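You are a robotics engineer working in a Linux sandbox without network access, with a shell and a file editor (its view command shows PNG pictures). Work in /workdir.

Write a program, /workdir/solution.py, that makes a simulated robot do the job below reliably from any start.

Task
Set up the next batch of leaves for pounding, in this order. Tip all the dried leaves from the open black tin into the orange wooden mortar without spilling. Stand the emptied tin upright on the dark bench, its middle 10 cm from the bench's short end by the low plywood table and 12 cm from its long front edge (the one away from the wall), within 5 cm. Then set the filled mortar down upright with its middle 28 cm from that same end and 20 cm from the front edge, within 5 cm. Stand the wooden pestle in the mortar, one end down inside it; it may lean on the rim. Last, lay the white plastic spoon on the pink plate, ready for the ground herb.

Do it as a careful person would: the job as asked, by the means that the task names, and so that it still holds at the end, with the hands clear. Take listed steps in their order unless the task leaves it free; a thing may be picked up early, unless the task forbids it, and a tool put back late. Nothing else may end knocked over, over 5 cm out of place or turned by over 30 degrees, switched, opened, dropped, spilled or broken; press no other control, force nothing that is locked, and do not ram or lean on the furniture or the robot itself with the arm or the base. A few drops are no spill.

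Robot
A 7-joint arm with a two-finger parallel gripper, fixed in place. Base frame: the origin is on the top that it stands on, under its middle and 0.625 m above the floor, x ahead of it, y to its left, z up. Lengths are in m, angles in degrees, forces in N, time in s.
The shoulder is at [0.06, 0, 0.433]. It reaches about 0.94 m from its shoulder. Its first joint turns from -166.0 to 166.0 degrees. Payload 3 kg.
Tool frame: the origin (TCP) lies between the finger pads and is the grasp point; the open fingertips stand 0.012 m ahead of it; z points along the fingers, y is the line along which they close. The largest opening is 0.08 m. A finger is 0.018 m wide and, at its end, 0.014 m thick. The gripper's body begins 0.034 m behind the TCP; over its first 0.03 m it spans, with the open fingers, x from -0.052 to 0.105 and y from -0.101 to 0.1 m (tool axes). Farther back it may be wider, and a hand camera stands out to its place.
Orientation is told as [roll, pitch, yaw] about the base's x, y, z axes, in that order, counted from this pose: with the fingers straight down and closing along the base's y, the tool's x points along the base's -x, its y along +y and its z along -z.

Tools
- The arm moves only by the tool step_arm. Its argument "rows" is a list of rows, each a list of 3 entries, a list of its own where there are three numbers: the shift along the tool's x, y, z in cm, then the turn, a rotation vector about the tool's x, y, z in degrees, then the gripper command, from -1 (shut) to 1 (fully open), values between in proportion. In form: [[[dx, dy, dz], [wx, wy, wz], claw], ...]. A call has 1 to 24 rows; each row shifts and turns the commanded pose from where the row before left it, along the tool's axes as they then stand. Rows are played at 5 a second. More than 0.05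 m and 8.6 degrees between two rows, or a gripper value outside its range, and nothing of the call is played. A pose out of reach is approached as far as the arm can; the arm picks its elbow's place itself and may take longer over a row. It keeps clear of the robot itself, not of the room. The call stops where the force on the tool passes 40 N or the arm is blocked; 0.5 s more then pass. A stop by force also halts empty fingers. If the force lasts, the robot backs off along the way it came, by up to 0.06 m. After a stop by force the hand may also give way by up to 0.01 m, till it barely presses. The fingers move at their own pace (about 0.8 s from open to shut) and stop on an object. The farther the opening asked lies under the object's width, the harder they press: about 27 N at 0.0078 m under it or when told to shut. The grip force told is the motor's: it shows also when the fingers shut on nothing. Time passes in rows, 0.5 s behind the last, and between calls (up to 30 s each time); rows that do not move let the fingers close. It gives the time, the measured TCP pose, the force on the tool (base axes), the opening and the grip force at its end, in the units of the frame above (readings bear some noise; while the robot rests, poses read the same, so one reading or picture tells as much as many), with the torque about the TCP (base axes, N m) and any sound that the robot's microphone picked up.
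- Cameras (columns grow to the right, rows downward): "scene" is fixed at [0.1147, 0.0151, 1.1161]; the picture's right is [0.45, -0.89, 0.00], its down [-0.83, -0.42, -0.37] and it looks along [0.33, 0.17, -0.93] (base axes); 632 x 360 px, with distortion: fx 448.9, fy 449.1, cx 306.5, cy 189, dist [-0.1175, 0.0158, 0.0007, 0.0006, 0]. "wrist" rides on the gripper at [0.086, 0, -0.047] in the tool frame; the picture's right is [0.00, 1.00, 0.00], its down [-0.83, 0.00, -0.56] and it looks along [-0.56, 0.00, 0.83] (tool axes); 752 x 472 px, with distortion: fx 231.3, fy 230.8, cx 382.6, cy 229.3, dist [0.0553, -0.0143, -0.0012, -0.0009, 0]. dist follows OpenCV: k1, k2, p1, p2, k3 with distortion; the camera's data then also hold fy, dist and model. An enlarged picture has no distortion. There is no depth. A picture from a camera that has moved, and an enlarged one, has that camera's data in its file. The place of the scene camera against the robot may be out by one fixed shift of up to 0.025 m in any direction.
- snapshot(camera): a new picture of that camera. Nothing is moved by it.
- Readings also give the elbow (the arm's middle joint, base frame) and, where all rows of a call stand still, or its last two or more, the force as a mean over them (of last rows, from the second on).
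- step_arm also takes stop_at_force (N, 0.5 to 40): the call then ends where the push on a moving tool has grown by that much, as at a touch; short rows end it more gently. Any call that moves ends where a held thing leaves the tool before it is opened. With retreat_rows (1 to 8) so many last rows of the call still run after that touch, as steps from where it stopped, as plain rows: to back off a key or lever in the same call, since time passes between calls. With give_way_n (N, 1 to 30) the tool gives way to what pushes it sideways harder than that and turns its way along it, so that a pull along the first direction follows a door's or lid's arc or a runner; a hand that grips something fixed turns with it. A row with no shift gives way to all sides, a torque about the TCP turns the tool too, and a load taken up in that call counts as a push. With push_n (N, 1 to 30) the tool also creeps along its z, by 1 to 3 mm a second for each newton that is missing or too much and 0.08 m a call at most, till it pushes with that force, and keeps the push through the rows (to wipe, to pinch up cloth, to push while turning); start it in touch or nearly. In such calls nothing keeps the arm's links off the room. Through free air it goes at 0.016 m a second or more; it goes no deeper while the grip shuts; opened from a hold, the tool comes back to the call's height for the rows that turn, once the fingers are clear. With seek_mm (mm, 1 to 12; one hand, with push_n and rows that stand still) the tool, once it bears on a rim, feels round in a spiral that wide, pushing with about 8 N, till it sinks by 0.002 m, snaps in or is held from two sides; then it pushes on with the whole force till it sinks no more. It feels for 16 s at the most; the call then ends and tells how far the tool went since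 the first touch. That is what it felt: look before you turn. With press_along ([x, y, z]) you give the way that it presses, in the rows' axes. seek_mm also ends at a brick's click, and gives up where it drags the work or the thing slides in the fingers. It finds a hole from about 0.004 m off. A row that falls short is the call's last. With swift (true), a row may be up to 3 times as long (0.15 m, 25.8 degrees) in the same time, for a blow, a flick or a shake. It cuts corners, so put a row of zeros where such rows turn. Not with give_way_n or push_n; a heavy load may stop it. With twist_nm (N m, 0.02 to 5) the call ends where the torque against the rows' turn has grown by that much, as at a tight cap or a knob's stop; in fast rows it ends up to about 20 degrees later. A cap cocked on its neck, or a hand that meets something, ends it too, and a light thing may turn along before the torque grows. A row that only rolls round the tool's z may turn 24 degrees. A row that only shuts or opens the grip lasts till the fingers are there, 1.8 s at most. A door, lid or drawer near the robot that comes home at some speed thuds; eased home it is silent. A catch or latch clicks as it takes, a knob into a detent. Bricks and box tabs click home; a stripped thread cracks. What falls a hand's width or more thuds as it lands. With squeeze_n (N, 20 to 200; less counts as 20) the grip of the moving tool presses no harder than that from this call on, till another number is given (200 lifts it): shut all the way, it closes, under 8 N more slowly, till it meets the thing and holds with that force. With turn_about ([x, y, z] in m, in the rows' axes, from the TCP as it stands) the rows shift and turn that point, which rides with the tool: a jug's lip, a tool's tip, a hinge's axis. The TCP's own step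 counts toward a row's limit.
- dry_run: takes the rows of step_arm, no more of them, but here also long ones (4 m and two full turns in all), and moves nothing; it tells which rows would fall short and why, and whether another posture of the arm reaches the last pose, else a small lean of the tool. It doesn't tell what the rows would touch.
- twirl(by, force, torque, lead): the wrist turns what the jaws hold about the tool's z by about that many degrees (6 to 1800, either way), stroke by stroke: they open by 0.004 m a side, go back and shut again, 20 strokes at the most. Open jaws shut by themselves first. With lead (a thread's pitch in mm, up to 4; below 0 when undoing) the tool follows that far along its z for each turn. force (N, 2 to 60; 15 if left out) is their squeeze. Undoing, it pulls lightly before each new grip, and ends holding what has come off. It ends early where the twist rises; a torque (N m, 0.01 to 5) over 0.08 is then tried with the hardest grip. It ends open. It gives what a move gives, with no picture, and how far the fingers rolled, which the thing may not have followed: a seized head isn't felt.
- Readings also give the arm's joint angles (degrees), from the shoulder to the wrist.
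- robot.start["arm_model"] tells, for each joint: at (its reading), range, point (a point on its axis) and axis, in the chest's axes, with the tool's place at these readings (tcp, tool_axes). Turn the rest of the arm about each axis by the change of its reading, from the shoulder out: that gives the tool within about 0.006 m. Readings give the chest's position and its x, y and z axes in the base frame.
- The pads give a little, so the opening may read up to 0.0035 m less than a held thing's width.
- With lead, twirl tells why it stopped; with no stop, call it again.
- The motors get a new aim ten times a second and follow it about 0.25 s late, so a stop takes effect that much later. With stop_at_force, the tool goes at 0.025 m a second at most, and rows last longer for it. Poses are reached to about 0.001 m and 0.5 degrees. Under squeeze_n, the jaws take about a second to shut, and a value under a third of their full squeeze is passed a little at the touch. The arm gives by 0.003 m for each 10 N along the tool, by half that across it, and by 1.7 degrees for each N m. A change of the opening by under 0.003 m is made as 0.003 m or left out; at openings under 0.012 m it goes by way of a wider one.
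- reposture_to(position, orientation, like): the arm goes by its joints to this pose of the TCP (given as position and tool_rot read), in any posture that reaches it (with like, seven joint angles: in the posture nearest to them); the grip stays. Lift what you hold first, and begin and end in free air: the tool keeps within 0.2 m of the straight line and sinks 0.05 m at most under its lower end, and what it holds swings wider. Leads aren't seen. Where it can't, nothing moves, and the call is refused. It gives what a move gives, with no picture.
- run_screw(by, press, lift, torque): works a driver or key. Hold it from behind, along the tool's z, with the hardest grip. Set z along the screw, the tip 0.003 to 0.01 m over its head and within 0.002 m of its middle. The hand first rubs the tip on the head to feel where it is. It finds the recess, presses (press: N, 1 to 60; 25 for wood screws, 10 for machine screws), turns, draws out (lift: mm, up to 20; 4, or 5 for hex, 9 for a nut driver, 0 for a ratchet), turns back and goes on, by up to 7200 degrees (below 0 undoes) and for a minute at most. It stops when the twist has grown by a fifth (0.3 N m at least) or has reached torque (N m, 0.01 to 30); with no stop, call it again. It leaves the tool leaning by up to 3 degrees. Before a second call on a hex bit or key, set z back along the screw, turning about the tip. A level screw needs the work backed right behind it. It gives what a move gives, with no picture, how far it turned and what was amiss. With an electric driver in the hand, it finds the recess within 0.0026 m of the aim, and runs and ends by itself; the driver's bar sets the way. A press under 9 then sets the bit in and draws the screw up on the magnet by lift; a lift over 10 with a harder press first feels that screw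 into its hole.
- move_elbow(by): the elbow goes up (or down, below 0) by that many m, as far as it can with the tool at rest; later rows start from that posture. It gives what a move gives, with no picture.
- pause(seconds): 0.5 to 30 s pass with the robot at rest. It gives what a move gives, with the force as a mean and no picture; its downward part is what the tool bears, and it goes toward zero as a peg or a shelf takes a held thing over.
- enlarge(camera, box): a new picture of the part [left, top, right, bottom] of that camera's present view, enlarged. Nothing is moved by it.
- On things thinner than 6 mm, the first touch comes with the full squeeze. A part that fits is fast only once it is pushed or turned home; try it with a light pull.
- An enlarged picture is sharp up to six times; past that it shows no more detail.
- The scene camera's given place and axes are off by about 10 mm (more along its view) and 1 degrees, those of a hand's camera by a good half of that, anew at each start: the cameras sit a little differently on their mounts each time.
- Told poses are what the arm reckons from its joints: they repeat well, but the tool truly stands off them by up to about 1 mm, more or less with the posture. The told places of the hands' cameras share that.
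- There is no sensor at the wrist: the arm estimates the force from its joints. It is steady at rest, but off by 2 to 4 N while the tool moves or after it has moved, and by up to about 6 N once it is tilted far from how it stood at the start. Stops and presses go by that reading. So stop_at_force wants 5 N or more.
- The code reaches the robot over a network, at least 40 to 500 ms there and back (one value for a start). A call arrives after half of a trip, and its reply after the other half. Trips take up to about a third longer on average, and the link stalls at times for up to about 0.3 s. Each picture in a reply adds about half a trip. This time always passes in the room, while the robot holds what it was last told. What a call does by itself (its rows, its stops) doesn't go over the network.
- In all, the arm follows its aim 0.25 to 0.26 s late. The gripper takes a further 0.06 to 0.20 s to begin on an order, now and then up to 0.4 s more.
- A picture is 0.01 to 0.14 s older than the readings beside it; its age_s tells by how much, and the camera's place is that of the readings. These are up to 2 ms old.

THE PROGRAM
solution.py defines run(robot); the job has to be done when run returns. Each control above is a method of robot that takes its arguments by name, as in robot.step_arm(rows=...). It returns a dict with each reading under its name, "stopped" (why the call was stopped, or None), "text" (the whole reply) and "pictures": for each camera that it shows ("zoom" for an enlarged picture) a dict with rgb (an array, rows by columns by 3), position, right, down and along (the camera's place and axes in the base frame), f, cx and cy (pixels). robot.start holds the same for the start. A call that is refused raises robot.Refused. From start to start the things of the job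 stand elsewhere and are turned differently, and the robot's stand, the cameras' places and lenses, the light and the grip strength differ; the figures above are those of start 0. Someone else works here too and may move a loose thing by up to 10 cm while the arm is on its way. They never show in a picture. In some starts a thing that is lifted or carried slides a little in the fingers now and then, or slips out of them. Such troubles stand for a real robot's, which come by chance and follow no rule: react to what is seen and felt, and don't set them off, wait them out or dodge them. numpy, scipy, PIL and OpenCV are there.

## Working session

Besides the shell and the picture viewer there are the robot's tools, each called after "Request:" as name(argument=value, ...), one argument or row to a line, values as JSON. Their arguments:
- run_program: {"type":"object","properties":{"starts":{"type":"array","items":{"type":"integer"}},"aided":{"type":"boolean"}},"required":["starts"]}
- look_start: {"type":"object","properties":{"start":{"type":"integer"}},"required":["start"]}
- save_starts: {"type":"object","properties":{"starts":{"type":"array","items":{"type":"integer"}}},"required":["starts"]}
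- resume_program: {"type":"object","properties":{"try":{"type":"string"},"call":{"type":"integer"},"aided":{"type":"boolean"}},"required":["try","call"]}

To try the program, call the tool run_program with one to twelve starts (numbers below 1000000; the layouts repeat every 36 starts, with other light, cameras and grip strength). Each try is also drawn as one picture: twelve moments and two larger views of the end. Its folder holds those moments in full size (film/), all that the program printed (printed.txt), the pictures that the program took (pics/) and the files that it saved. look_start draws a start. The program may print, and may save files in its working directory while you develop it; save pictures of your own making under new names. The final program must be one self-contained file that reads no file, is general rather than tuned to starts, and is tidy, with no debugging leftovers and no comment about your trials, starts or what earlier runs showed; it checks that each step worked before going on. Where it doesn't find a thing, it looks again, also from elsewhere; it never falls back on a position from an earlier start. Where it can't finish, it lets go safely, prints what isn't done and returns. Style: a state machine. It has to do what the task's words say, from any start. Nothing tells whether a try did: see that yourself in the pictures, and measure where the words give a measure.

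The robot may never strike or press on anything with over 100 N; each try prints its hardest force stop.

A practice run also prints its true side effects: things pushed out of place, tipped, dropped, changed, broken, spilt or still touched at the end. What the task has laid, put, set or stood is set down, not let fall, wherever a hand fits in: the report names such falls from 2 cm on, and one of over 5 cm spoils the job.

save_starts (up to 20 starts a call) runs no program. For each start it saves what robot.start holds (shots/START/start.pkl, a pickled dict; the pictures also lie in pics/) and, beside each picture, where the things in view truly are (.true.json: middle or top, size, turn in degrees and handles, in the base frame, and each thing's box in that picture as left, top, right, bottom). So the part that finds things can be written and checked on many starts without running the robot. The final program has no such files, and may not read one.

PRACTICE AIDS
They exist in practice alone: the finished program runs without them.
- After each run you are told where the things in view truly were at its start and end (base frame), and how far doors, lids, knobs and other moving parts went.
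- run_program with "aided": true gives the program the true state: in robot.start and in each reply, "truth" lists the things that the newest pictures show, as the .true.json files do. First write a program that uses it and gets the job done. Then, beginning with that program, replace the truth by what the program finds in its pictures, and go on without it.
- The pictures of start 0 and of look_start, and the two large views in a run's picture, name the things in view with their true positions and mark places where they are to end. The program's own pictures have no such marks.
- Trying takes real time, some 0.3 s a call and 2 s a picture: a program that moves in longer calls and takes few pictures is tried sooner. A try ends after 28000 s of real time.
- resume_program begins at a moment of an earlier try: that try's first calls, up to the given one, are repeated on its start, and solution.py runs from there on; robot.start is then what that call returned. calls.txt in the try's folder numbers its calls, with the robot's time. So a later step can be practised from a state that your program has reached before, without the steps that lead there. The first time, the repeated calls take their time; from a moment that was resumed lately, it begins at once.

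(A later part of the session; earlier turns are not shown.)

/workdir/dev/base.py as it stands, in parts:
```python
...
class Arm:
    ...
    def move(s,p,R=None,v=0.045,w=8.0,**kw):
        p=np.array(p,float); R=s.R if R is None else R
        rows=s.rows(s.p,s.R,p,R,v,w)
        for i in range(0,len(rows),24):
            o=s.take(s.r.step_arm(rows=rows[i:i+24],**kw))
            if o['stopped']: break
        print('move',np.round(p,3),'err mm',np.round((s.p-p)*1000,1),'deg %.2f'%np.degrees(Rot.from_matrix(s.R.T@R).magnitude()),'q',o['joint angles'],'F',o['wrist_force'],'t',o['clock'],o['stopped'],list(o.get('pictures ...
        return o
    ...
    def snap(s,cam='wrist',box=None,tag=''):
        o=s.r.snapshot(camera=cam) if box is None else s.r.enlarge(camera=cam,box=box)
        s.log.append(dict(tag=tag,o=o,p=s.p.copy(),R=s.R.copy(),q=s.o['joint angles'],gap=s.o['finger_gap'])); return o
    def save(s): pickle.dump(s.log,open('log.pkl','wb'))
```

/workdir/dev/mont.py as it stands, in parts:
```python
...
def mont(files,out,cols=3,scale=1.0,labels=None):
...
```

```bash
cd /workdir; cat > dev/kin.py <<'E'
import numpy as np,pickle
from scipy.spatial.transform import Rotation as Rot
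def rodr(a,t):
    K=np.array([[0,-a[2],a[1]],[a[2],0,-a[0]],[-a[1],a[0],0]]); return np.eye(3)+np.sin(t)*K+(1-np.cos(t))*K@K
class Kin:
    def __init__(s,st):
        m=st['arm_model']; o=np.array(st['chest position']); A=np.array(st['chest axes']).T
        s.q0=np.radians(m['at']); s.lo,s.hi=np.radians(m['range']).T
        s.P=np.array(m['point'])@A.T+o; s.A=np.array(m['axis'])@A.T; s.A/=np.linalg.norm(s.A,axis=1)[:,None]
        s.t=A@m['tcp']+o; s.R=A@np.array(m['tool_axes']).T
    def fk(s,q):
        R=np.eye(3);t=np.zeros(3);P=np.zeros((7,3));A=np.zeros((7,3))
        for i in range(7):
            P[i]=R@s.P[i]+t;A[i]=R@s.A[i]
            Q=rodr(s.A[i],q[i]-s.q0[i]); t=t+R@(s.P[i]-Q@s.P[i]); R=R@Q
        return R@s.t+t,R@s.R,P,A
    def ik(s,q,p,R,it=20):
        q=q.copy()
        for _ in range(it):
            t,Q,P,A=s.fk(q); e=np.r_[p-t,Rot.from_matrix(R@Q.T).as_rotvec()]
            if np.abs(e).max()<2e-4: break
            J=np.r_[np.cross(A,t-P).T,A.T]
            w=np.ones(7)
            for k in range(3):
                Jw=J*w; d=w*(Jw.T@np.linalg.solve(Jw@Jw.T+1e-4*np.eye(6),e))
                bad=((q+d>s.hi)&(q>=s.hi-1e-6))|((q+d<s.lo)&(q<=s.lo+1e-6))
                if not bad.any(): break
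                w[bad]=0
            q=np.clip(q+d*min(1,.3/np.abs(d).max()),s.lo,s.hi)
        return q,np.abs(e).max()
    def follow(s,q,p,R,n=20):
        t,Q,_,_=s.fk(q); rv=Rot.from_matrix(Q.T@R).as_rotvec()
        for k in range(1,n+1): q,e=s.ik(q,t+(p-t)*k/n,Q@Rot.from_rotvec(rv*k/n).as_matrix())
        return q,e
E
python3 - <<'E'
import sys; sys.path.insert(0,'dev')
from kin import *
import cv2
st=pickle.load(open('shots/0/start.pkl','rb')); K=Kin(st)
L=pickle.load(open('runs/003_start0/log.pkl','rb'))
q=K.q0;last=None
for l in L:
    if l['q']==last: continue
    last=l['q']
    qq,e=K.follow(q,l['p'],l['R']); print(np.degrees(qq).round(1),l['q'],((K.fk(np.radians(l['q']))[0]-l['p'])*1000).round(1)); q=np.radians(l['q'])
def proj(p,X):
    R=np.array([p['right'],p['down'],p['along']]); Km=np.array([[p['f'],0,p['cx']],[0,p.get('fy',p['f']),p['cy']],[0,0,1]])
    return cv2.projectPoints((np.array(X,float)-p['position'])@R.T,np.zeros(3),np.zeros(3),Km,np.array(p.get('dist',np.zeros(5))))[0].reshape(-1,2)
def ray(p,u,v):
    Km=np.array([[p['f'],0,p['cx']],[0,p.get('fy',p['f']),p['cy']],[0,0,1]])
    n=cv2.undistortPoints(np.array([[[u,v]]],float),Km,p['dist']).ravel(); return p['right']*n[0]+p['down']*n[1]+p['along']
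def hit(s,u,v,z,c='scene'):
    p=pickle.load(open(f'shots/{s}/start.pkl','rb'))['pictures'][c]; r=ray(p,u,v); return (p['position']+r*(z-p['position'][2])/r[2]).round(3)
for z in (0,0.05,0.1):
    print(z,'pole',hit(1,1038-632,158,z),hit(2,1748-1264,200,z),hit(3,425,480-360,z),hit(7,1146-632,1003-720,z),hit(9,437,1278-1080,z))
print('wall',hit(8,1708-1264,958-720,.124),hit(4,1105-632,630-360,.124),hit(7,1020-632,888-720,.124),hit(7,800-632,852-720,.124))
print('box',hit(2,1295-1264,205,.22),hit(2,1375-1264,200,.22),hit(2,1392-1264,131,.22),hit(2,1330-1264,138,.22))
E
```

```text
[ 62.1 -13.  -22.6 121.7  -5.4  70.7  41.8] [59.6, -12.8, -20.3, 121.7, -4.7, 70.6, 41.3] [-0.3  0.3 -0.1]
[ 59.7  11.7 -20.5 120.    5.5  49.1  36. ] [61.8, 11.9, -22.7, 120.0, 6.2, 49.2, 35.5] [ 0.  -0.5 -0.5]
[ 51.8 -17.5 -30.8 146.6 -11.6  49.   29.8] [51.7, -17.5, -30.8, 146.6, -11.5, 49.0, 29.7] [-0.1 -0.6 -0.5]
[ 62.  -10.6 -19.  146.5  -5.   43.4  46.8] [60.1, -10.4, -17.0, 146.5, -4.5, 43.4, 46.5] [ 0.2  0.  -0.1]
[ 48.7   1.4 -33.2 133.2   0.9  45.7  15.1] [46.6, 1.4, -31.0, 133.2, 0.9, 45.7, 15.2] [-0.4  0.2 -0.4]
[ 52.8   6.8 -22.  115.3   3.   58.6 -30.8] [51.0, 6.8, -20.2, 115.2, 2.8, 58.6, -30.6] [ 0.8 -0.7 -0.3]
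[ 56.2  -0.7 -21.7 124.1  -0.6  56.6  94.9] [52.6, -0.7, -18.2, 124.1, -0.5, 56.5, 94.9] [ 0.7 -0.3  0. ]
[102.1  67.4 -77.2  76.4  39.1  98.6 119. ] [102.2, 68.1, -78.0, 76.3, 39.9, 99.1, 118.7] [ 0.3 -0.5  0.2]
[102.5  68.1 -78.   76.5  39.9  99.  118.7] [102.4, 68.1, -78.0, 76.4, 39.9, 99.0, 118.8] [ 0.6 -0.  -0.1]
[102.4  68.  -78.   76.3  39.9  99.1 118.7] [102.4, 68.0, -78.0, 76.3, 39.9, 99.1, 118.7] [-0.2  0.4 -0.3]
0 pole [-0.284  0.046  0.   ] [-0.21  0.08  0.  ] [-0.355  0.087  0.   ] [-0.193  0.117  0.   ] [-0.181  0.136  0.   ]
0.05 pole [-0.21  0.09  0.05] [-0.166  0.124  0.05 ] [-0.286  0.117  0.05 ] [-0.177  0.155  0.05 ] [-0.147  0.167  0.05 ]
0.1 pole [-0.136  0.134  0.1  ] [-0.123  0.168  0.1  ] [-0.218  0.147  0.1  ] [-0.16   0.194  0.1  ] [-0.113  0.198  0.1  ]
wall [ 0.249 -0.132  0.124] [ 0.239 -0.144  0.124] [ 0.261 -0.144  0.124] [ 1.071 -0.106  0.124]
box [0.918 0.046 0.22 ] [0.743 0.075 0.22 ] [ 0.724 -0.188  0.22 ] [ 0.885 -0.202  0.22 ]
```

```bash
cd /workdir
cat > dev/pour_study.py <<'E'
import sys; sys.path.insert(0,'dev')
from kin import *
st=pickle.load(open('shots/1/start.pkl','rb')); K=Kin(st)
Z=np.array([0,0,1.])
def toolR(az,th):
    f=np.array([np.cos(az),np.sin(az),0]); z=np.cos(th)*f-np.sin(th)*Z; y=np.cross(Z,f); return np.c_[np.cross(y,z),y,z]
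M=np.array([.376,.154,.236]);th=np.radians(40);d=.02;h=.021
rng=np.random.default_rng(0)
for azd in range(-180,180,20):
    az=np.radians(azd); f=np.array([np.cos(az),np.sin(az),0]); y=np.cross(Z,f)
    poses=[]
    for ph in np.radians(np.arange(0,151,10)):
        Q=rodr(y,ph); lip=M-.02*f+Z*(.01+.113*max(0,np.cos(ph)))
        poses.append((lip-Q@((.074-d)*f+h*Z),Q@toolR(az,th)))
    best=None
    for k in range(14):
        q=np.radians([26+rng.uniform(-70,70),rng.uniform(-30,30),0,120,0,80,0]); q[2]=np.radians(26)-q[0]; q[6]=np.clip(np.radians(26-azd),K.lo[6],K.hi[6])
        q,e=K.ik(q,*poses[0],it=60)
        if e>1e-3: continue
        qs=[q]
        for p in poses[1:]:
            q,e=K.follow(q,*p,n=2); qs.append(q)
            if e>1e-3: break
        else:
            qs=np.array(qs); mg=np.degrees(np.minimum(qs-K.lo,K.hi-qs).min()); P=np.array([K.fk(x)[2] for x in qs])
            step=np.degrees(np.abs(np.diff(qs,axis=0)).max())
            r=(min(mg,20)-step*.2,mg,step,qs,P)
            if best is None or r[0]>best[0]: best=r
    if best: print(azd,'margin %.0f step %.0f'%best[1:3],np.degrees(best[3][[0,8,-1]]).round().astype(int).tolist(),'elbow ymin %.2f zmin %.2f wrist zmin %.2f ymin %.2f'%(best[4][:,3,1].min(),best[4][:,3,2].min(),best[4][:,4,2].min(),best[4][:,4,1].min()))
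    else: print(azd,None)
E
python3 dev/pour_study.py
```

```text
-180 None
-160 None
-140 margin 0 step 104 [[-81, -82, 86, 107, 39, 121, 119], [-43, -90, 80, 165, 108, 82, 110], [65, -80, -121, 174, 102, 30, -41]] elbow ymin -0.32 zmin 0.44 wrist zmin 0.32 ymin -0.04
-120 margin 0 step 62 [[-68, -66, 93, 116, 26, 103, 119], [-36, -53, 68, 163, 93, 59, 84], [95, -27, -117, 171, 95, 76, -6]] elbow ymin -0.17 zmin 0.56 wrist zmin 0.34 ymin -0.05
-100 margin 0 step 15 [[-54, -52, 94, 127, 13, 87, 119], [-17, -30, 47, 162, 74, 47, 71], [-32, 16, 15, 160, 83, 97, 5]] elbow ymin -0.07 zmin 0.62 wrist zmin 0.34 ymin -0.08
-80 margin 0 step 13 [[-37, -42, 88, 139, 0, 73, 119], [-1, -24, 27, 161, 58, 49, 61], [-15, 21, 2, 147, 69, 104, 11]] elbow ymin -0.05 zmin 0.67 wrist zmin 0.34 ymin -0.08
-60 margin 1 step 10 [[-14, -37, 73, 152, -14, 60, 118], [14, -20, 9, 159, 42, 54, 53], [0, 27, -8, 134, 57, 114, 14]] elbow ymin -0.01 zmin 0.68 wrist zmin 0.34 ymin -0.06
-40 margin 8 step 10 [[-6, -71, 82, 166, 27, 48, 75], [-15, -22, 36, 155, 42, 68, 33], [-27, 36, 25, 123, 38, 111, 26]] elbow ymin -0.08 zmin 0.55 wrist zmin 0.33 ymin -0.03
-20 None
0 None
20 None
40 None
60 None
80 margin 4 step 12 [[-16, -33, 9, 170, 65, 64, -131], [-35, -42, 69, 155, 15, 62, -68], [-69, -69, 118, 119, -10, 103, -57]] elbow ymin 0.04 zmin 0.51 wrist zmin 0.30 ymin -0.03
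100 margin 13 step 9 [[64, -65, -81, 161, -19, 52, -86], [62, -22, -32, 156, -44, 64, -40], [75, 32, -18, 128, -44, 109, -22]] elbow ymin -0.29 zmin 0.58 wrist zmin 0.34 ymin -0.09
120 margin 14 step 11 [[78, -45, -82, 147, 1, 64, -112], [50, -22, -22, 160, -51, 53, -55], [65, 25, -2, 140, -61, 107, -14]] elbow ymin -0.23 zmin 0.66 wrist zmin 0.34 ymin -0.07
140 margin 11 step 15 [[98, -26, -95, 134, 11, 79, -134], [46, -23, -21, 162, -59, 42, -68], [59, 19, 8, 152, -76, 105, -8]] elbow ymin -0.13 zmin 0.71 wrist zmin 0.34 ymin -0.02
160 margin 3 step 22 [[62, 19, -57, 120, 30, 100, -170], [42, -23, -22, 164, -67, 30, -82], [54, 13, 13, 165, -94, 103, -2]] elbow ymin -0.09 zmin 0.72 wrist zmin 0.34 ymin 0.07
```

```bash
cd /workdir; cat dev/base.py > solution.py; cat >> solution.py <<'E'
import cv2
def proj(p,X):
    R=np.array([p['right'],p['down'],p['along']]); Km=np.array([[p['f'],0,p['cx']],[0,p.get('fy',p['f']),p['cy']],[0,0,1]])
    return cv2.projectPoints((np.array(X,float).reshape(-1,3)-p['position'])@R.T,np.zeros(3),np.zeros(3),Km,np.array(p.get('dist',np.zeros(5))))[0].reshape(-1,2)
def run(robot):
    a=Arm(robot); sc=robot.start['pictures']['scene']
    def zoom(X,w=100):
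        u,v=proj(sc,X)[0]; a.snap('scene',[int(max(0,u-w)),int(max(0,v-w*.57)),int(min(632,u+w)),int(min(360,v+w*.57))])
    P=np.array([.42,.25,.35])
    al=P+[0,0,.05]-sc['position']; al/=np.linalg.norm(al)
    az=np.degrees(np.arctan2(al[1],al[0])); el=np.degrees(np.arcsin(-al[2]))
    y=-al; x=np.cross(y,[0,0,-1.]); x/=np.linalg.norm(x); z=np.cross(x,y)
    R=np.c_[x,y,z]; a.move(P,R); zoom(P-R[:,2]*.09,130); zoom(P-R[:,2]*.04+R[:,0]*.03,60)
    R2=R@Rot.from_euler('z',90,degrees=True).as_matrix(); a.move(P,R2); zoom(P-R[:,2]*.09,130); zoom(P-R[:,2]*.04,80)
    t=[t for t in robot.start['truth'] if 'tin' in t['name']][0]
    zoom(t['centre'],55)
    a.save()
E
```

```text
(no output)
```

Request:
run_program(
  starts=[7],
  aided=true,
)

```text
start 7: the program ran to its end; ended at 6 s after 7 calls; force stops 0; side effects: none; picture: runs/004_start7/film.png
truly, at the start (base frame, m): dried leaf tin middle [0.64, 0.436, 0.181], turned -116.0 degrees; wooden mortar middle [0.376, 0.154, 0.181], turned 180.0 degrees; bench front strip top [0.88, 0.445, 0.124], turned 180.0 degrees; wooden pestle middle [0.577, 0.137, 0.141], turned -74.0 degrees; mortar top [0.376, 0.154, 0.151], turned 180.0 degrees; plastic spoon middle [0.437, 0.343, 0.126], turned -92.0 degrees; pink plate middle [0.55, -0.075, 0.136], turned 173.0 degrees
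truly, at the end (base frame, m): dried leaf tin middle [0.64, 0.436, 0.181], turned -116.0 degrees; wooden mortar middle [0.376, 0.154, 0.181], turned 180.0 degrees; bench front strip top [0.88, 0.445, 0.124], turned 180.0 degrees; wooden pestle middle [0.577, 0.137, 0.141], turned -74.0 degrees; mortar top [0.376, 0.154, 0.151], turned 180.0 degrees; plastic spoon middle [0.437, 0.343, 0.126], turned -92.0 degrees; pink plate middle [0.55, -0.075, 0.136], turned 173.0 degrees; sealer jaw middle [0.351, 0.043, 0.135], turned to 14.7 degrees (shut 15.0, open 0.0); pocket scale middle [0.42, 0.032, 0.132], turned -173.0 degrees; heat sealer middle [0.319, 0.052, 0.135], turned -66.0 degrees; sealer plug middle [0.271, 0.425, 0.029], turned -90.0 degrees; filter bag pack middle [0.396, -0.072, 0.129], turned 168.0 degrees; lid middle [0.77, 0.21, 0.134], turned 180.0 degrees; sealed sachet middle [0.719, 0.035, 0.172], turned 176.0 degrees; sealed sachet middle [0.728, 0.034, 0.172], turned 176.0 degrees; sealed sachet middle [0.732, 0.033, 0.172], turned 176.0 degrees
truly, parts that move: scale tare key slides from 0 (shut) to 1 (open) mm: -0 at the start, -0 to -0 on the way, -0 at the end; sealer jaw turns from 15 (shut) to 0 (open) degrees: 14.7 at the start, 14.7 to 14.7 on the way, 14.7 at the end; sealer power key slides from 0 (shut) to 2 (open) mm: -0 at the start, -0 to -0 on the way, -0 at the end
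move [0.42 0.25 0.35] err mm [-0.2 -0.2  0.3] deg 0.43 q [22.2, -10.7, -0.8, 147.9, 57.8, 55.2, -34.9] F [-2.1, -2.0, -0.4] t 2.2 None []
move [0.42 0.25 0.35] err mm [ 0.3  0.1 -0.3] deg 0.79 q [17.9, -10.6, 3.4, 147.8, 58.7, 55.7, 55.6] F [-0.9, -2.9, -0.7] t 5.5 None []
```

```bash
cd /workdir; python3 - <<'E'
import pickle,cv2,numpy as np,sys
sys.path.insert(0,'dev'); from mont import mont
L=pickle.load(open('runs/004_start7/log.pkl','rb'))
def proj(p,X):
    R=np.array([p['right'],p['down'],p['along']]); c=(np.array(X)-p['position'])@R.T
    return c[:,:2]/c[:,2:]*p['f']+[p['cx'],p['cy']]
ims=[]
for k,l in enumerate(L):
    p=l['o']['pictures']['zoom']; im=p['rgb'][:,:,::-1].copy(); im=cv2.resize(im,None,fx=1.5,fy=1.5)
    if k<4:
        ax=0 if k<2 else 1
        for a in np.arange(-.1,.121,.02):
            for z in np.arange(-.2,.021,.02):
                X=l['p']+l['R'][:,ax]*a+l['R'][:,2]*z; u=proj(p,[X])[0]*1.5
                cv2.circle(im,tuple(u.astype(int)),4 if abs(a)+abs(z)<1e-6 else 1,(0,0,255),-1)
    ims.append(im)
mont([ims[i] for i in (0,1,2,4)],'dev/m1.png',2)
E
```

```text
(no output)
```

View /workdir/dev/m1.png

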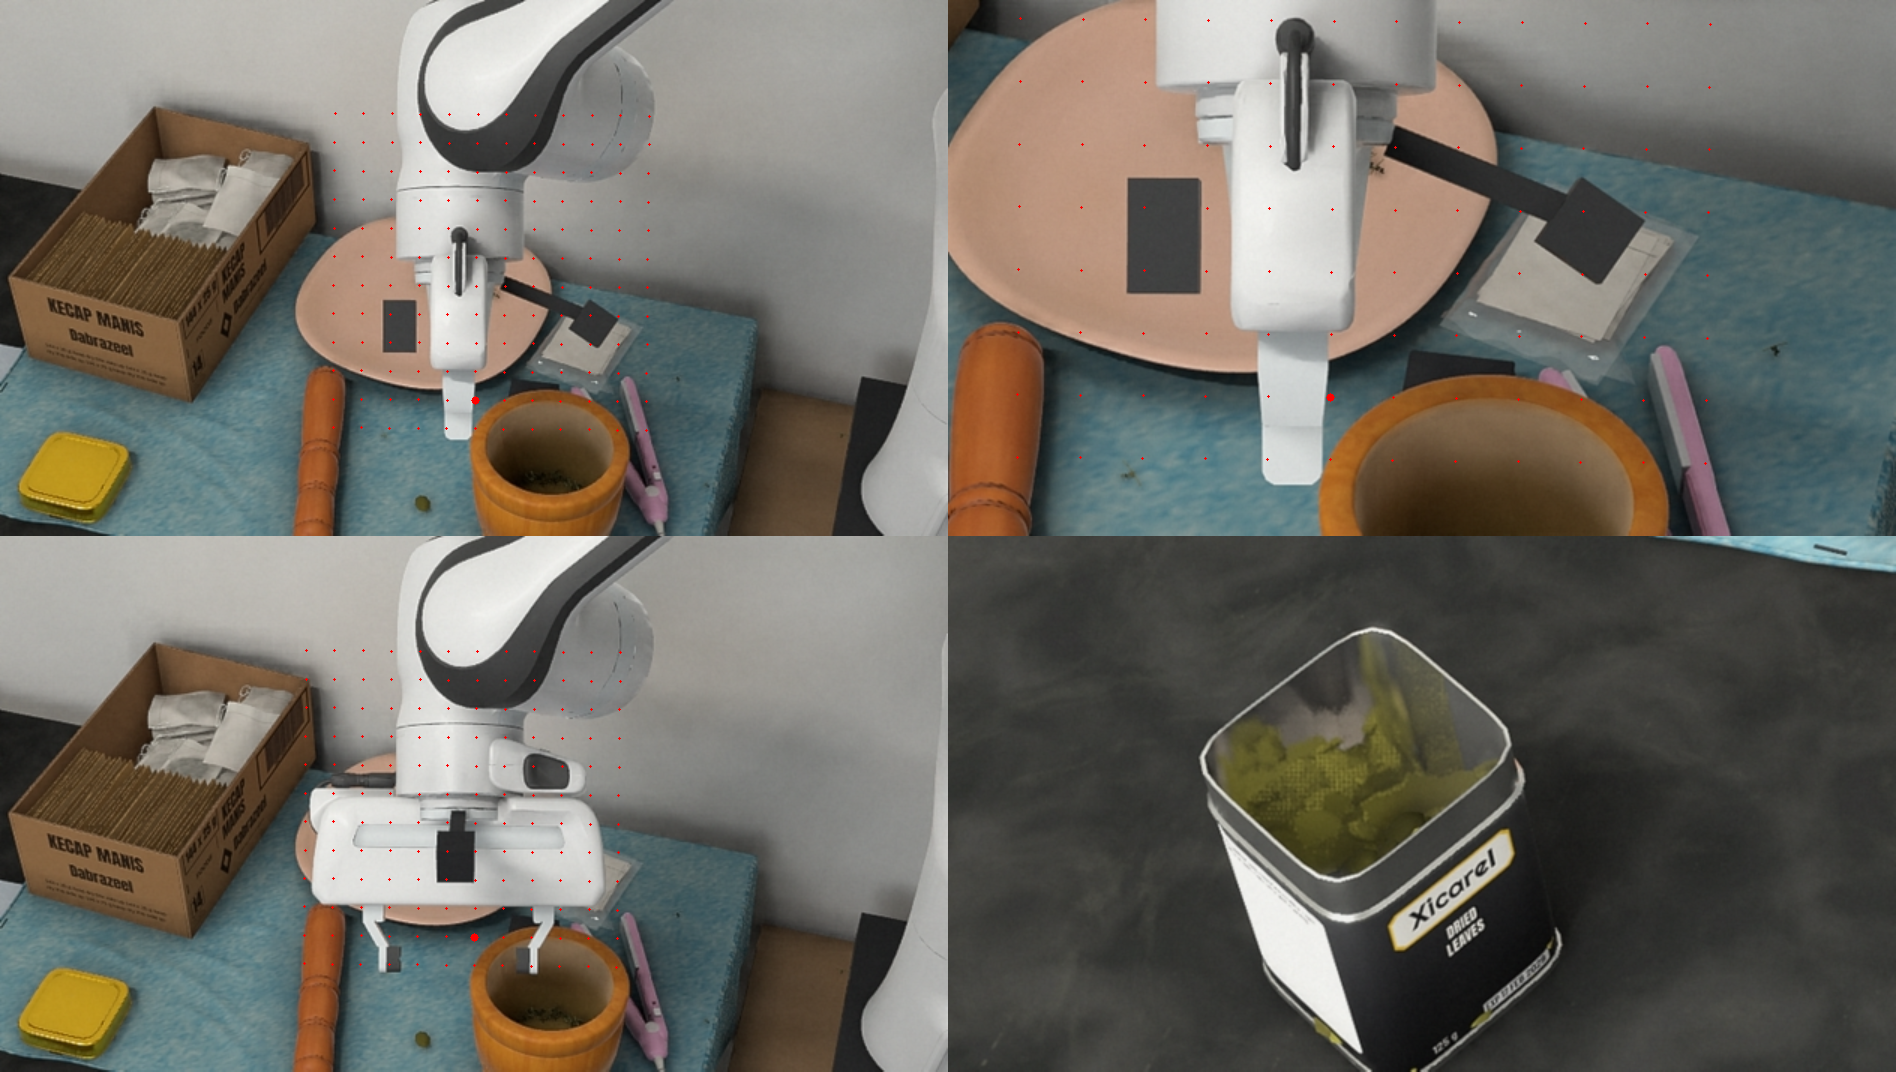

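```bash
cd /workdir
mkdir -p src; cat > src/10_geom.py <<'E'
# ---------------------------------------------------------------- geometry

UP = np.array([0.0, 0.0, 1.0])
FINGERS_DOWN = np.diag([-1.0, 1.0, -1.0])


def heading(degrees):
    """The level unit vector at this angle from the base's x."""
    return np.array([np.cos(np.radians(degrees)), np.sin(np.radians(degrees)), 0.0])


def bearing(vector):
    return np.degrees(np.arctan2(vector[1], vector[0]))


def wrap(degrees, period=360.0):
    return (degrees + period / 2) % period - period / 2


def frame(position=(0.0, 0.0, 0.0), axes=np.eye(3)):
    pose = np.eye(4)
    pose[:3, :3], pose[:3, 3] = axes, position
    return pose


def turn(axis, degrees):
    return Rotation.from_rotvec(np.radians(degrees) * np.asarray(axis, float)).as_matrix()


def upright(position, yaw=0.0):
    return frame(position, turn(UP, yaw))


def tool_pose(position, yaw=0.0, lean=0.0):
    """Fingers down, the camera on the side away from yaw; lean swings the fingers toward yaw."""
    return frame(position, turn(UP, yaw) @ turn([0, 1, 0], -lean) @ FINGERS_DOWN)


def shifted(pose, shift):
    return frame(pose[:3, 3] + shift, pose[:3, :3])


def carry_points(pose, points):
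    return np.asarray(points, float) @ pose[:3, :3].T + pose[:3, 3]


def between(first, last, steps):
    """Poses along the straight way from first (left out) to last."""
    spin = Rotation.from_matrix(first[:3, :3].T @ last[:3, :3]).as_rotvec()
    return [frame(first[:3, 3] + share * (last[:3, 3] - first[:3, 3]),
                  first[:3, :3] @ Rotation.from_rotvec(share * spin).as_matrix())
            for share in np.arange(1, steps + 1) / steps]


def pose_gap(first, last):
    """The distance (m) and the angle (degrees) between two poses."""
    cosine = (np.trace(first[:3, :3].T @ last[:3, :3]) - 1) / 2
    return np.linalg.norm(last[:3, 3] - first[:3, 3]), np.degrees(np.arccos(np.clip(cosine, -1, 1)))


def swing(first, last, yaw, steps):
    """Poses from first to last that turn about the vertical by yaw degrees on the way."""
    untwisted = frame(last[:3, 3], turn(UP, -yaw) @ last[:3, :3])
    return [frame(pose[:3, 3], turn(UP, yaw * (k + 1) / steps) @ pose[:3, :3])
            for k, pose in enumerate(between(first, untwisted, steps))]


E
cat > src/20_kin.py <<'E'
# ---------------------------------------------------------------- the arm's model and the room

def row_of_balls(first, last, count, radius):
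    return [[*point, radius] for point in np.linspace(first, last, count)]


# The hand as balls (x, y, z, radius in the tool frame): body, flange, camera, its stick, the box opposite.
HAND = np.array(row_of_balls([0, -0.085, -0.05], [0, 0.085, -0.05], 9, 0.021)
                + row_of_balls([0, -0.08, -0.082], [0, 0.08, -0.082], 7, 0.027)
                + row_of_balls([0, 0, -0.145], [0, 0, -0.25], 3, 0.052)
                + [[0.045, 0.05, -0.13, 0.03], [0.091, 0, -0.055, 0.019], [0.06, 0, -0.07, 0.012]]
                + row_of_balls([-0.04, 0, -0.052], [-0.04, 0, -0.068], 2, 0.019))


class Kinematics:
    """The arm's joints, worked out for many postures at once."""

    def __init__(self, start):
        model = start["arm_model"]
        chest = frame(start["chest position"], np.transpose(start["chest axes"]))
        self.at = np.radians(model["at"])
        self.low, self.high = np.radians(model["range"]).T
        self.points = carry_points(chest, model["point"])
        self.axes = np.array(model["axis"]) @ chest[:3, :3].T
        self.axes /= np.linalg.norm(self.axes, axis=1, keepdims=True)
        self.tool = chest @ frame(model["tcp"], np.transpose(model["tool_axes"]))

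    def forward(self, joints):
        """Tool poses, and a point on and the direction of each joint's axis."""
        link = np.tile(np.eye(4), (len(joints), 1, 1))
        step = link.copy()
        points, axes = [], []
        for k, (point, axis) in enumerate(zip(self.points, self.axes)):
            points.append(link[:, :3, :3] @ point + link[:, :3, 3])
            axes.append(link[:, :3, :3] @ axis)
            cross = np.cross(np.eye(3), axis)
            angle = (joints[:, k] - self.at[k])[:, None, None]
            step[:, :3, :3] = np.eye(3) + np.sin(angle) * cross + (1 - np.cos(angle)) * (cross @ cross)
            step[:, :3, 3] = point - step[:, :3, :3] @ point
            link = link @ step
        return link @ self.tool, np.stack(points, 1), np.stack(axes, 1)

    def solve(self, joints, goals, rounds):
        """The postures that reach the goals with the least motion, and how far they miss."""
        for _ in range(rounds):
            tool, points, axes = self.forward(joints)
            spin = Rotation.from_matrix(goals[:, :3, :3] @ tool[:, :3, :3].transpose(0, 2, 1)).as_rotvec()
            error = np.concatenate([goals[:, :3, 3] - tool[:, :3, 3], spin], 1)
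            miss = np.abs(error).max(1)
            rates = np.concatenate([np.cross(axes, tool[:, None, :3, 3] - points), axes], 2)
            step = (rates @ np.linalg.solve(rates.transpose(0, 2, 1) @ rates + 1e-4 * np.eye(6), error[..., None]))[..., 0]
            step /= np.maximum(1.0, np.abs(step).max(1, keepdims=True) / 0.4)
            joints = np.clip(joints + step, self.low, self.high)
        return joints, miss

    def balls(self, joints):
        """Centres and radii of balls that cover the arm's links and the hand."""
        tool, points, axes = self.forward(joints)
        shoulder, upper, elbow, wrist = (points[:, k] for k in (1, 2, 3, 4))
        links = np.stack([(shoulder + upper) / 2, upper, elbow + 0.045 * axes[:, 3], elbow - 0.045 * axes[:, 3],
                          0.65 * elbow + 0.35 * wrist, 0.35 * elbow + 0.65 * wrist,
                          wrist + 0.045 * axes[:, 5], wrist - 0.045 * axes[:, 5]], 1)
        return links, np.array([0.07, 0.07, 0.07, 0.07, 0.08, 0.085, 0.06, 0.06]), hand_balls(tool)


def hand_balls(tools):
    return HAND[:, :3] @ tools[:, :3, :3].transpose(0, 2, 1) + tools[:, None, :3, 3]


def outside(excess):
    """The signed distance to a solid, given how far a point is past each of its faces."""
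    excess = np.stack(np.broadcast_arrays(*excess), -1)
    return np.linalg.norm(np.maximum(excess, 0), axis=-1) + np.minimum(excess.max(-1), 0)


def from_post(points, foot, radius, height):
    return outside([np.linalg.norm(points[..., :2] - foot[:2], axis=-1) - radius, points[..., 2] - foot[2] - height])


def from_tin(points, tin):
    local = (points - tin[:3, 3]) @ tin[:3, :3]
    flat = outside([np.abs(local[..., k]) - (TIN_HALF - TIN_CORNER) for k in (0, 1)]) - TIN_CORNER
    return outside([flat, local[..., 2] - TIN_HEIGHT])


class Room:
    """What the arm has to keep clear of. The bench's frame has its origin on the top, at the corner of
    the short end and the front edge, x along the bench and y out of its front."""

    def __init__(self, bench=None, tin=None, mortar=None, pestle_in=False):
        self.bench, self.tin, self.mortar, self.pestle_in = bench, tin, mortar, pestle_in

    def from_things(self, points):
        gaps = [np.full(points.shape[:-1], 1.0)]
        if self.tin is not None:
            gaps.append(from_tin(points, self.tin))
        if self.mortar is not None:
            gaps.append(from_post(points, self.mortar, MORTAR_RADIUS, MORTAR_HEIGHT))
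            if self.pestle_in:
                gaps.append(from_post(points, self.mortar, MORTAR_RADIUS + 0.03, MORTAR_FLOOR + PESTLE_LENGTH + 0.02))
        return np.min(gaps, 0)

    def from_furniture(self, points, clutter):
        gaps = [from_post(points, POLE, 0.035, 3.0)]
        if self.bench is not None:
            x, y, z = np.moveaxis((points - self.bench[:3, 3]) @ self.bench[:3, :3], -1, 0)
            gaps += [outside([-x, y, z]), y + WALL_BEHIND_FRONT]
            if clutter:
                gaps.append(outside([-x, y + CLUTTER_BEHIND_FRONT, z - CLUTTER_HEIGHT]))
        return np.min(gaps, 0)

    def clearance(self, links, radii, hand):
        """The least gap of each posture; the hand may come three times as near as the links."""
        link_gaps = np.minimum(self.from_things(links), self.from_furniture(links, True)) - radii
        link_gaps[:, -2:] = np.minimum(link_gaps[:, -2:], from_post(links[:, -2:], TRUNK, 0.1, 0.5) - radii[-2:])
        hand_gaps = np.min([self.from_things(hand), self.from_furniture(hand, False),
                            from_post(hand, TRUNK, 0.12, 0.5)], 0) - HAND[:, 3]
        return np.minimum(link_gaps.min(1), 3 * hand_gaps.min(1))


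class Planner:
    """Plays tool paths through on the model and marks them: 1 is comfortable, under 0 is not to be driven."""

    def __init__(self, kinematics):
        self.kinematics = kinematics

    def play(self, joints, paths, rooms):
        """Marks and last postures for paths (one for each posture); rooms holds a room for each pose."""
        kin = self.kinematics
        marks = np.full(len(joints), 1.0)
        effort = np.zeros(len(joints))
        joints = joints.copy()
        for k, room in enumerate(rooms):
            live = np.flatnonzero(marks > -0.5)
            if not len(live):
                break
            moved, miss = kin.solve(joints[live], paths[live, k], 3)
            stride = np.degrees(np.abs(moved - joints[live]).max(1))
            margin = np.degrees(np.minimum(moved - kin.low, kin.high - moved).min(1))
            marks[live] = np.min([marks[live], (margin - 1) / 14, room.clearance(*kin.balls(moved)) / 0.05,
                                  (40 - stride) / 15, np.where(miss < 0.004, 1.0, -1.0)], 0)
            effort[live] += stride
            joints[live] = moved
        return marks - effort / 5000, joints

    def postures(self, pose):
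        """Postures for this pose, with the elbow swung to either side by degrees."""
        kin = self.kinematics
        toward, yaw = bearing(pose[:3, 3] - TRUNK), bearing(-pose[:3, 0] + pose[:3, 2])
        roll = wrap(toward - yaw + 45) - 45
        seeds = np.radians([[toward + side, -10, -side, 130, 0, 60, roll] for side in range(-90, 91, 18)])
        joints, miss = kin.solve(np.clip(seeds, kin.low, kin.high), np.tile(pose, (len(seeds), 1, 1)), 25)
        return joints[miss < 1e-3]

    def choose(self, paths, rooms, joints=None, handicaps=None):
        """The best of the paths: its number, mark and first posture (any, unless joints is given)."""
        found = {}
        starts, numbers = [], []
        for number, path in enumerate(paths):
            key = path[0].round(4).tobytes()
            if key not in found:
                found[key] = self.postures(path[0]) if joints is None else [joints]
            starts += list(found[key])
            numbers += [number] * len(found[key])
        if not starts:
            return 0, -1.0, None
        marks, _ = self.play(np.array(starts), np.array(paths)[numbers], rooms)
        ranks = marks if handicaps is None else np.where(marks > 0, marks - np.array(handicaps)[numbers], marks - 9)
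        best = int(np.argmax(ranks))
        return numbers[best], marks[best], starts[best]


E
cat > src/00_head.py <<'E'
import cv2
import numpy as np
from scipy.optimize import least_squares
from scipy.spatial.transform import Rotation

# Sizes of the things (m).
TIN_HALF, TIN_CORNER, TIN_HEIGHT = 0.037, 0.012, 0.113
MORTAR_RADIUS, MORTAR_MOUTH, MORTAR_HEIGHT, MORTAR_FLOOR = 0.061, 0.049, 0.111, 0.026
PESTLE_LENGTH, PESTLE_RADIUS = 0.194, 0.0165
SPOON_LENGTH = 0.135
PLATE_RADIUS, PLATE_HEIGHT = 0.113, 0.022

# The robot's own mount, and the room as seen from the bench's front edge.
TRUNK = np.array([0.06, 0.0, 0.0])
POLE = np.array([-0.13, 0.17, 0.0])
WALL_BEHIND_FRONT, CLUTTER_BEHIND_FRONT, CLUTTER_HEIGHT = 0.78, 0.49, 0.11


E
cat > dev/pour_study.py <<'E'
import pickle,time,json
for f in ('00_head','10_geom','20_kin'): exec(open(f'src/{f}.py').read())
st=pickle.load(open('shots/1/start.pkl','rb')); K=Kinematics(st); P=Planner(K)
bench=upright([.25,.575,.124]); M=np.array([.376,.154,.125])
G=tool_pose([-.019,0,.085],0,60)
def pour(az,side,last=150):
    e=heading(side); reach=.037 if side==0 else .047
    out=[]
    for ph in np.arange(0,last+1,15):
        R=turn(UP,az-side)@turn(np.cross(UP,e),ph)
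        lip=M+UP*(.111+.012+.125*max(0,np.cos(np.radians(ph))))-.02*heading(az)
        out.append(frame(lip-R@(reach*e+UP*.113),R)@G)
    return out
for az in range(-180,180,20):
    s=''
    for side in (-45,0,45):
        p=pour(az,side); n,m,q=P.choose([p],[Room(bench)]*len(p))
        s+=' | %5.2f %s'%(m,np.degrees(q).round().astype(int) if m>0 else ' '*30)
    print(az,s)
E
time python3 dev/pour_study.py
```

```text
-180  |  0.97 [  25   23    5  105  -15  111 -191] | -1.01                                | -0.77                               
-160  |  0.16 [  31   20    9  110  -25  107 -199] | -1.01                                | -0.86                               
-140  | -1.00                                | -1.01                                | -1.01                               
-120  | -1.24                                | -1.01                                | -0.74                               
-100  | -1.56                                | -0.63                                | -1.00                               
-80  | -0.79                                | -1.63                                | -0.71                               
-60  | -1.00                                | -1.61                                | -1.00                               
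-40  | -1.00                                | -0.25                                | -1.44                               
-20  | -1.00                                | -1.00                                | -1.16                               
0  | -1.00                                | -1.00                                | -0.35                               
20  | -1.00                                | -1.00                                | -1.00                               
40  | -1.00                                | -1.00                                | -1.00                               
60  |  0.95 [ -15  -18    0  159   49   83 -147] | -1.00                                | -1.00                               
80  |  0.97 [ -37   -5   26  144   39   92 -154] | -0.30                                | -1.00                               
100  |  0.98 [  48   10  -53  130   31  102 -164] |  0.65 [  17  -15  -30  155   49   74 -141] | -1.00                               
120  |  0.97 [  47   20  -46  118   24  110 -175] |  0.59 [  32   -1  -41  140   42   88 -149] | -0.53                               
140  |  0.97 [  -2   20   16  109    4  110 -170] |  0.56 [  31   10  -34  126   36  100 -158] | -0.85                               
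160  |  0.97 [   3   24   20  104   -8  113 -178] | -0.67                                | -0.56                               
real	0m3.055s
user	0m2.876s
sys	0m0.156s
```

```bash
cd /workdir; cat > src/30_arm.py <<'E'
# ---------------------------------------------------------------- moving the arm

class Trouble(Exception):
    """A step did not go as it should."""


class Arm:
    def __init__(self, robot):
        self.robot = robot
        self.claw = 1.0
        self.read(robot.start)

    def read(self, reply):
        axes = Rotation.from_euler("xyz", reply["tool_rot"], degrees=True).as_matrix() @ FINGERS_DOWN
        self.pose = frame(reply["position"], axes)
        self.joints = np.radians(reply["joint angles"])
        self.force = np.array(reply["wrist_force"])
        self.gap = reply["finger_gap"]
        self.stopped = reply["stopped"]

    def row(self, first, last):
        step = np.linalg.inv(first) @ last
        spin = Rotation.from_matrix(step[:3, :3]).as_rotvec(degrees=True)
        return [(100 * step[:3, 3]).tolist(), spin.tolist(), self.claw]

    def follow(self, path, stride=0.04, twist=8.0, **options):
        """Go through the poses, by at most stride (m) and twist (degrees) a row. False if it was stopped."""
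        path = [self.pose, *path]
        gaps = np.array([pose_gap(a, b) for a, b in zip(path, path[1:])])
        times = np.r_[0, np.cumsum(np.maximum(gaps[:, 0] / stride, gaps[:, 1] / twist) + 1e-6)]
        count = int(np.ceil(times[-1]))
        poses = [path[0]]
        for moment in (np.arange(count) + 0.5) * times[-1] / count:
            k = np.searchsorted(times, moment) - 1
            poses.append(blend(path[k], path[k + 1], (moment - times[k]) / (times[k + 1] - times[k])))
        poses.append(path[-1])
        rows = [self.row(a, b) for a, b in zip(poses, poses[1:])]
        for first in range(0, len(rows), 24):
            self.read(self.robot.step_arm(rows=rows[first:first + 24], **options))
            if self.stopped:
                return False
        return True

    def go(self, path, **options):
        """Follow a path that should be free, and see that its end is reached."""
        if not self.follow(path, **options):
            raise Trouble(f"the arm was stopped: {self.stopped}")
        distance, angle = pose_gap(self.pose, path[-1])
        if distance > 0.01 or angle > 4:
            raise Trouble("the arm fell short of a pose")

    def reposture(self, pose, joints):
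        angles = Rotation.from_matrix(pose[:3, :3] @ FINGERS_DOWN).as_euler("xyz", degrees=True)
        self.read(self.robot.reposture_to(position=pose[:3, 3].tolist(), orientation=angles.tolist(),
                                          like=np.degrees(joints).tolist()))

    def set_gap(self, gap, **options):
        self.claw = float(np.clip(gap / 0.04 - 1, -1, 1))
        self.read(self.robot.step_arm(rows=[[[0, 0, 0], [0, 0, 0], self.claw]] * 2, **options))


E
python3 - <<'E'
s=open('/workdir/src/10_geom.py').read()
old=s[s.index('def between'):s.index('def pose_gap')]
new='''def blend(first, last, share):
    spin = Rotation.from_matrix(first[:3, :3].T @ last[:3, :3]).as_rotvec()
    return frame(first[:3, 3] + share * (last[:3, 3] - first[:3, 3]),
                 first[:3, :3] @ Rotation.from_rotvec(share * spin).as_matrix())


def between(first, last, steps):
    """Poses along the straight way from first (left out) to last."""
    return [blend(first, last, k / steps) for k in range(1, steps + 1)]


'''
open('/workdir/src/10_geom.py','w').write(s.replace(old,new))
E
cat > dev/spy.py <<'E'

# ---- dev only
import pickle,os,time
class Spy:
    def __init__(s,r):
        s.r=r; s.start=r.start; s.Refused=r.Refused; s.log=[]; s.last=r.start; s.truth={}; s.n=0; s.tag=''; s.see(r.start)
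    def see(s,o):
        for t in o.get('truth',[]): s.truth[t['name']]=t
    def __getattr__(s,name):
        def call(**kw):
            s.n+=1
            try: o=getattr(s.r,name)(**kw)
            except s.Refused as e: print('   #%d %s REFUSED %s'%(s.n,name,e)); raise
            s.see(o)
            if 'position' in o:
                s.last=o
                extra=[l for l in o['text'].split('\n') if l.split(':')[0] not in ('clock','position','tool_rot','wrist_force','torque','finger_gap','grasp_force','joint angles','elbow','chest position','chest axes',"joints allow a turn about the tool's z of")]
                print('   #%d %s%s t%.0f p%s F%s T%s gap %.4f/%.0f q%s %s'%(s.n,name[:4],len(kw.get('rows',[])) or '',o['clock'],o['position'],o['wrist_force'],o['torque'],o['finger_gap'],o['grasp_force'],[round(x) for x in o['joint angles']],' | '.join(extra)))
            for c,p in o.get('pictures',{}).items():
                p=dict(p); p['rgb']=cv2.imencode('.png',p['rgb'])[1]
                s.log.append(dict(n=s.n,tag=s.tag,cam=kw.get('camera'),kind=c,pic=p,last={k:v for k,v in s.last.items() if k not in('pictures','truth','text')},truth=o.get('truth')))
            return o
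        return call
    def save(s): pickle.dump(s.log,open('log.pkl','wb'))
E
cat > dev/t1.py <<'E'
def run(robot):
    robot=Spy(robot)
    try: job(robot)
    finally: robot.save()
def job(robot):
    arm=Arm(robot); K=Kinematics(robot.start); P=Planner(K); T=robot.truth
    def snap(tag,cam='wrist'): robot.tag=tag; return robot.snapshot(camera=cam)
    def zoom(X,tag,w=60):
        p=robot.start['pictures']['scene']; R=np.array([p['right'],p['down'],p['along']]); c=R@(X-p['position']); u,v=c[:2]/c[2]*p['f']+[p['cx'],p['cy']]
        robot.tag=tag; robot.enlarge(camera='scene',box=[int(max(0,u-w)),int(max(0,v-w*.57)),int(min(632,u+w)),int(min(360,v+w*.57))])
    def travel(pose,q):
        n=int(np.ceil(np.degrees(np.abs(q-arm.joints).max())/400)); q0=arm.joints
        for k in range(1,n+1):
            qq=q0+(q-q0)*k/n; arm.reposture(K.forward(qq[None])[0][0],qq); print('want',np.degrees(qq).round())
    bench=upright([.25,.575,.124]); M=np.array(T['wooden mortar']['centre'])*[1,1,0]+[0,0,.125]
    t=T['dried leaf tin']; tin=upright([*t['centre'][:2],.124],t['yaw'])
    G=tool_pose([-.019,0,.085],0,60)
    def pour(az,angles):
        e=heading(-45); out=[]
        for ph in angles:
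            R=turn(UP,az+45)@turn(np.cross(UP,e),ph)
            lip=M+UP*(.111+np.interp(ph,[0,30,60,90,130,150],[.135,.115,.065,.010,.010,.014]))-.02*heading(az)
            out.append(frame(lip-R@(.047*e+UP*.113),R)@G)
        return out
    paths=[];info=[]
    for k in range(4):
        yaw=t['yaw']+90*k; g=upright(tin[:3,3],yaw)@G; pre=g@frame([0,0,-.06]); hi=shifted(pre,UP*.12); up=shifted(g,UP*.14)
        for az in range(60,181,20):
            po=pour(az,range(0,151,15))
            dy=az+45-(wrap(yaw-40)+40)
            paths.append([hi]+between(hi,pre,2)+[g]+between(g,up,2)+swing(up,po[0],dy,10)+po[1:]); info.append((k,az,yaw))
    rooms=[Room(bench,None,M)]*16+[Room(bench)]*10
    t0=time.time(); n,m,q=P.choose(paths,rooms); print(info[n],m,np.degrees(q).round(),time.time()-t0)
    path=paths[n]; az=info[n][1]
    travel(path[0],q); snap('hi'); arm.go(path[1:3]); snap('pre')
    arm.go(path[3:4],stride=.01); snap('at'); zoom(path[3][:3,3],'at')
    arm.set_gap(0); snap('grip')
    arm.go(path[4:6],stride=.025); snap('up')
    for i in range(3): arm.follow([arm.pose])
    arm.go(path[6:16],stride=.03,twist=6); snap('p0')
    arm.go(pour(az,range(5,56,5)),twist=5); snap('p55')
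    for a,b in ((60,76),(80,91),(95,106),(110,121),(125,136),(140,151)):
        arm.go(pour(az,range(a,b,5)),twist=2); zoom(M+UP*.13,'p%d'%(b-1))
        if b in(91,151): snap('p%d'%(b-1))
    arm.go(pour(az,range(145,-1,-5)),twist=7); snap('back')
    paths=[]
    for dy in range(-180,1,20):
        g=upright([.35,.455,.124],az+45+dy)@G; up=shifted(g,UP*.14); pre=g@frame([0,0,-.06])
        paths.append(swing(arm.pose,up,dy,10)+between(up,g,3)+[pre,shifted(pre,UP*.12)])
    n,m,q=P.choose(paths,[Room(bench,None,M)]*15,arm.joints); print(n,m); path=paths[n]
    arm.go(path[:12]+[shifted(path[12],UP*.01)]); snap('over')
    arm.follow([shifted(path[12],-UP*.01)],stride=.004,stop_at_force=6); snap('down')
    arm.set_gap(.08); arm.go(path[13:],stride=.02)
    p=tool_pose([.42,.455,.36]); n,m,q=P.choose([[p]],[Room(bench)]); travel(p,q); snap('tin')
    arm.go([tool_pose([*(M[:2]+[.05,0]),.36])]); snap('mortar')
E
cat src/[0-3]*.py dev/spy.py dev/t1.py > solution.py
```

```text
(no output)
```

Request:
run_program(
  starts=[16],
  aided=true,
)

```text
start 16: the program crashed; ended at 63 s after 43 calls; force stops 0; side effects: none; picture: runs/005_start16/film.png
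truly, at the start (base frame, m): dried leaf tin middle [0.441, 0.447, 0.181], turned 157.0 degrees; wooden mortar middle [0.376, 0.154, 0.181], turned 180.0 degrees; bench front strip top [0.88, 0.445, 0.124], turned 180.0 degrees; wooden pestle middle [0.577, 0.137, 0.141], turned -74.0 degrees; plastic spoon middle [0.357, 0.288, 0.126], turned -143.0 degrees; pink plate middle [0.55, -0.075, 0.136], turned 173.0 degrees
truly, at the end (base frame, m): dried leaf tin middle [0.35, 0.453, 0.181], turned 166.0 degrees; wooden mortar middle [0.376, 0.154, 0.181], turned 180.0 degrees; bench front strip top [0.88, 0.445, 0.124], turned 180.0 degrees; wooden pestle middle [0.577, 0.137, 0.141], turned -74.0 degrees; mortar top [0.376, 0.154, 0.151], turned 180.0 degrees; plastic spoon middle [0.357, 0.288, 0.126], turned -143.0 degrees; pink plate middle [0.55, -0.075, 0.136], turned 173.0 degrees; scale tare key middle [0.399, 0.053, 0.137], slid to -0.0 (shut 0.0, open 0.001); sealer power key middle [0.298, 0.082, 0.145], slid to -0.0 (shut 0.0, open 0.002); sealer jaw middle [0.351, 0.043, 0.135], turned to 14.7 degrees (shut 15.0, open 0.0); pocket scale middle [0.42, 0.032, 0.132], turned -173.0 degrees; heat sealer middle [0.319, 0.052, 0.135], turned -66.0 degrees; filter bag pack middle [0.396, -0.072, 0.129], turned 168.0 degrees; sealed sachet middle [0.715, 0.035, 0.171], turned 176.0 degrees; lid middle [0.77, 0.21, 0.134], turned 180.0 degrees; sealed sachet middle [0.719, 0.035, 0.172], turned 176.0 degrees
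truly, parts that move: sealer jaw turns from 15 (shut) to 0 (open) degrees: 14.7 at the start, 14.7 to 14.7 on the way, 14.7 at the end; sealer power key slides from 0 (shut) to 2 (open) mm: -0 at the start, -0 to -0 on the way, -0 at the end; scale power key slides from 0 (shut) to 1 (open) mm: -0 at the start, -0 to -0 on the way, -0 at the end; scale tare key slides from 0 (shut) to 1 (open) mm: -0 at the start, -0 to -0 on the way, -0 at the end
 p[0.3951, 0.1487, 0.3125] F[-1.7, -0.9, -1.5] T[0.12, 0.04, 0.06] gap 0.0733/39 q[76, 20, -32, 127, -30, 99, -68] 
   #28 step9 t36 p[0.3858, 0.1637, 0.3087] F[-0.1, -1.6, -1.3] T[-0.02, 0.31, 0.0] gap 0.0733/39 q[80, 29, -33, 123, -30, 106, -59] 
   #30 step9 t39 p[0.3789, 0.1755, 0.3047] F[0.4, -1.5, 1.5] T[0.13, 0.27, -0.07] gap 0.0733/39 q[82, 39, -32, 118, -30, 113, -52] 
   #33 step23 t44 p[0.4278, 0.0924, 0.3434] F[-2.4, -1.6, 2.9] T[-0.16, -0.66, 0.2] gap 0.0733/39 q[45, 19, -44, 118, 24, 109, -174] 
9 0.8683830220013923
   #35 step14 t49 p[0.3673, 0.449, 0.2186] F[-3.0, 0.8, 3.6] T[-0.47, -0.64, 0.25] gap 0.0733/39 q[61, 41, -24, 101, 57, 95, -154] 
   #37 step6 t50 p[0.3677, 0.4491, 0.2181] F[-3.1, 0.1, 4.5] T[-0.41, -0.7, 0.3] gap 0.0733/38 q[60, 41, -24, 101, 57, 95, -154] stopped in row 3: the force on the tool changed by as much as was asked; the commanded pose now lies on the row's line, as far along as the tool got
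   #39 step2 t51 p[0.3678, 0.4492, 0.2181] F[-3.2, 0.2, 5.1] T[-0.37, -0.61, 0.26] gap 0.0800/0 q[61, 41, -24, 101, 57, 95, -154] mean force: [-3.2, 0.21, 5.03]
   #40 step10 t55 p[0.4171, 0.4368, 0.3596] F[-1.6, -1.1, 3.1] T[-0.17, -0.57, 0.14] gap 0.0800/0 q[56, 32, -26, 93, 52, 107, -145] 
   #41 repo t60 p[0.4201, 0.455, 0.3596] F[-0.5, 0.2, 2.2] T[-0.2, -0.06, -0.04] gap 0.0800/0 q[-68, -22, 115, 116, 24, 57, 36] 
want [-70. -20. 118. 116.  21.  56.  37.]
   #43 step9 t63 p[0.4209, 0.2556, 0.3607] F[0.0, 0.1, 0.9] T[-0.12, -0.12, -0.07] gap 0.0800/0 q[-83, 25, 120, 143, -28, 54, 56] the forearm leant on something, up to 70 N | hardest press of base, trunk or arm so far: 69 N | stops so far: 1 | stopped in row 8: the arm was blocked (forearm on something outside); the commanded pose is now the measured one
Traceback (most recent call last):
  File "solution.py", line 348, in run
    try: job(robot)
         ~~~^^^^^^^
  File "solution.py", line 400, in job
    arm.go([tool_pose([*(M[:2]+[.05,0]),.36])]); snap('mortar')
    ~~~~~~^^^^^^^^^^^^^^^^^^^^^^^^^^^^^^^^^^^^^
  File "solution.py", line 307, in go
    raise Trouble(f"the arm was stopped: {self.stopped}")
<run_path>.Trouble: the arm was stopped: stopped in row 8: the arm was blocked (forearm on something outside); the commanded pose is now the measured one
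```

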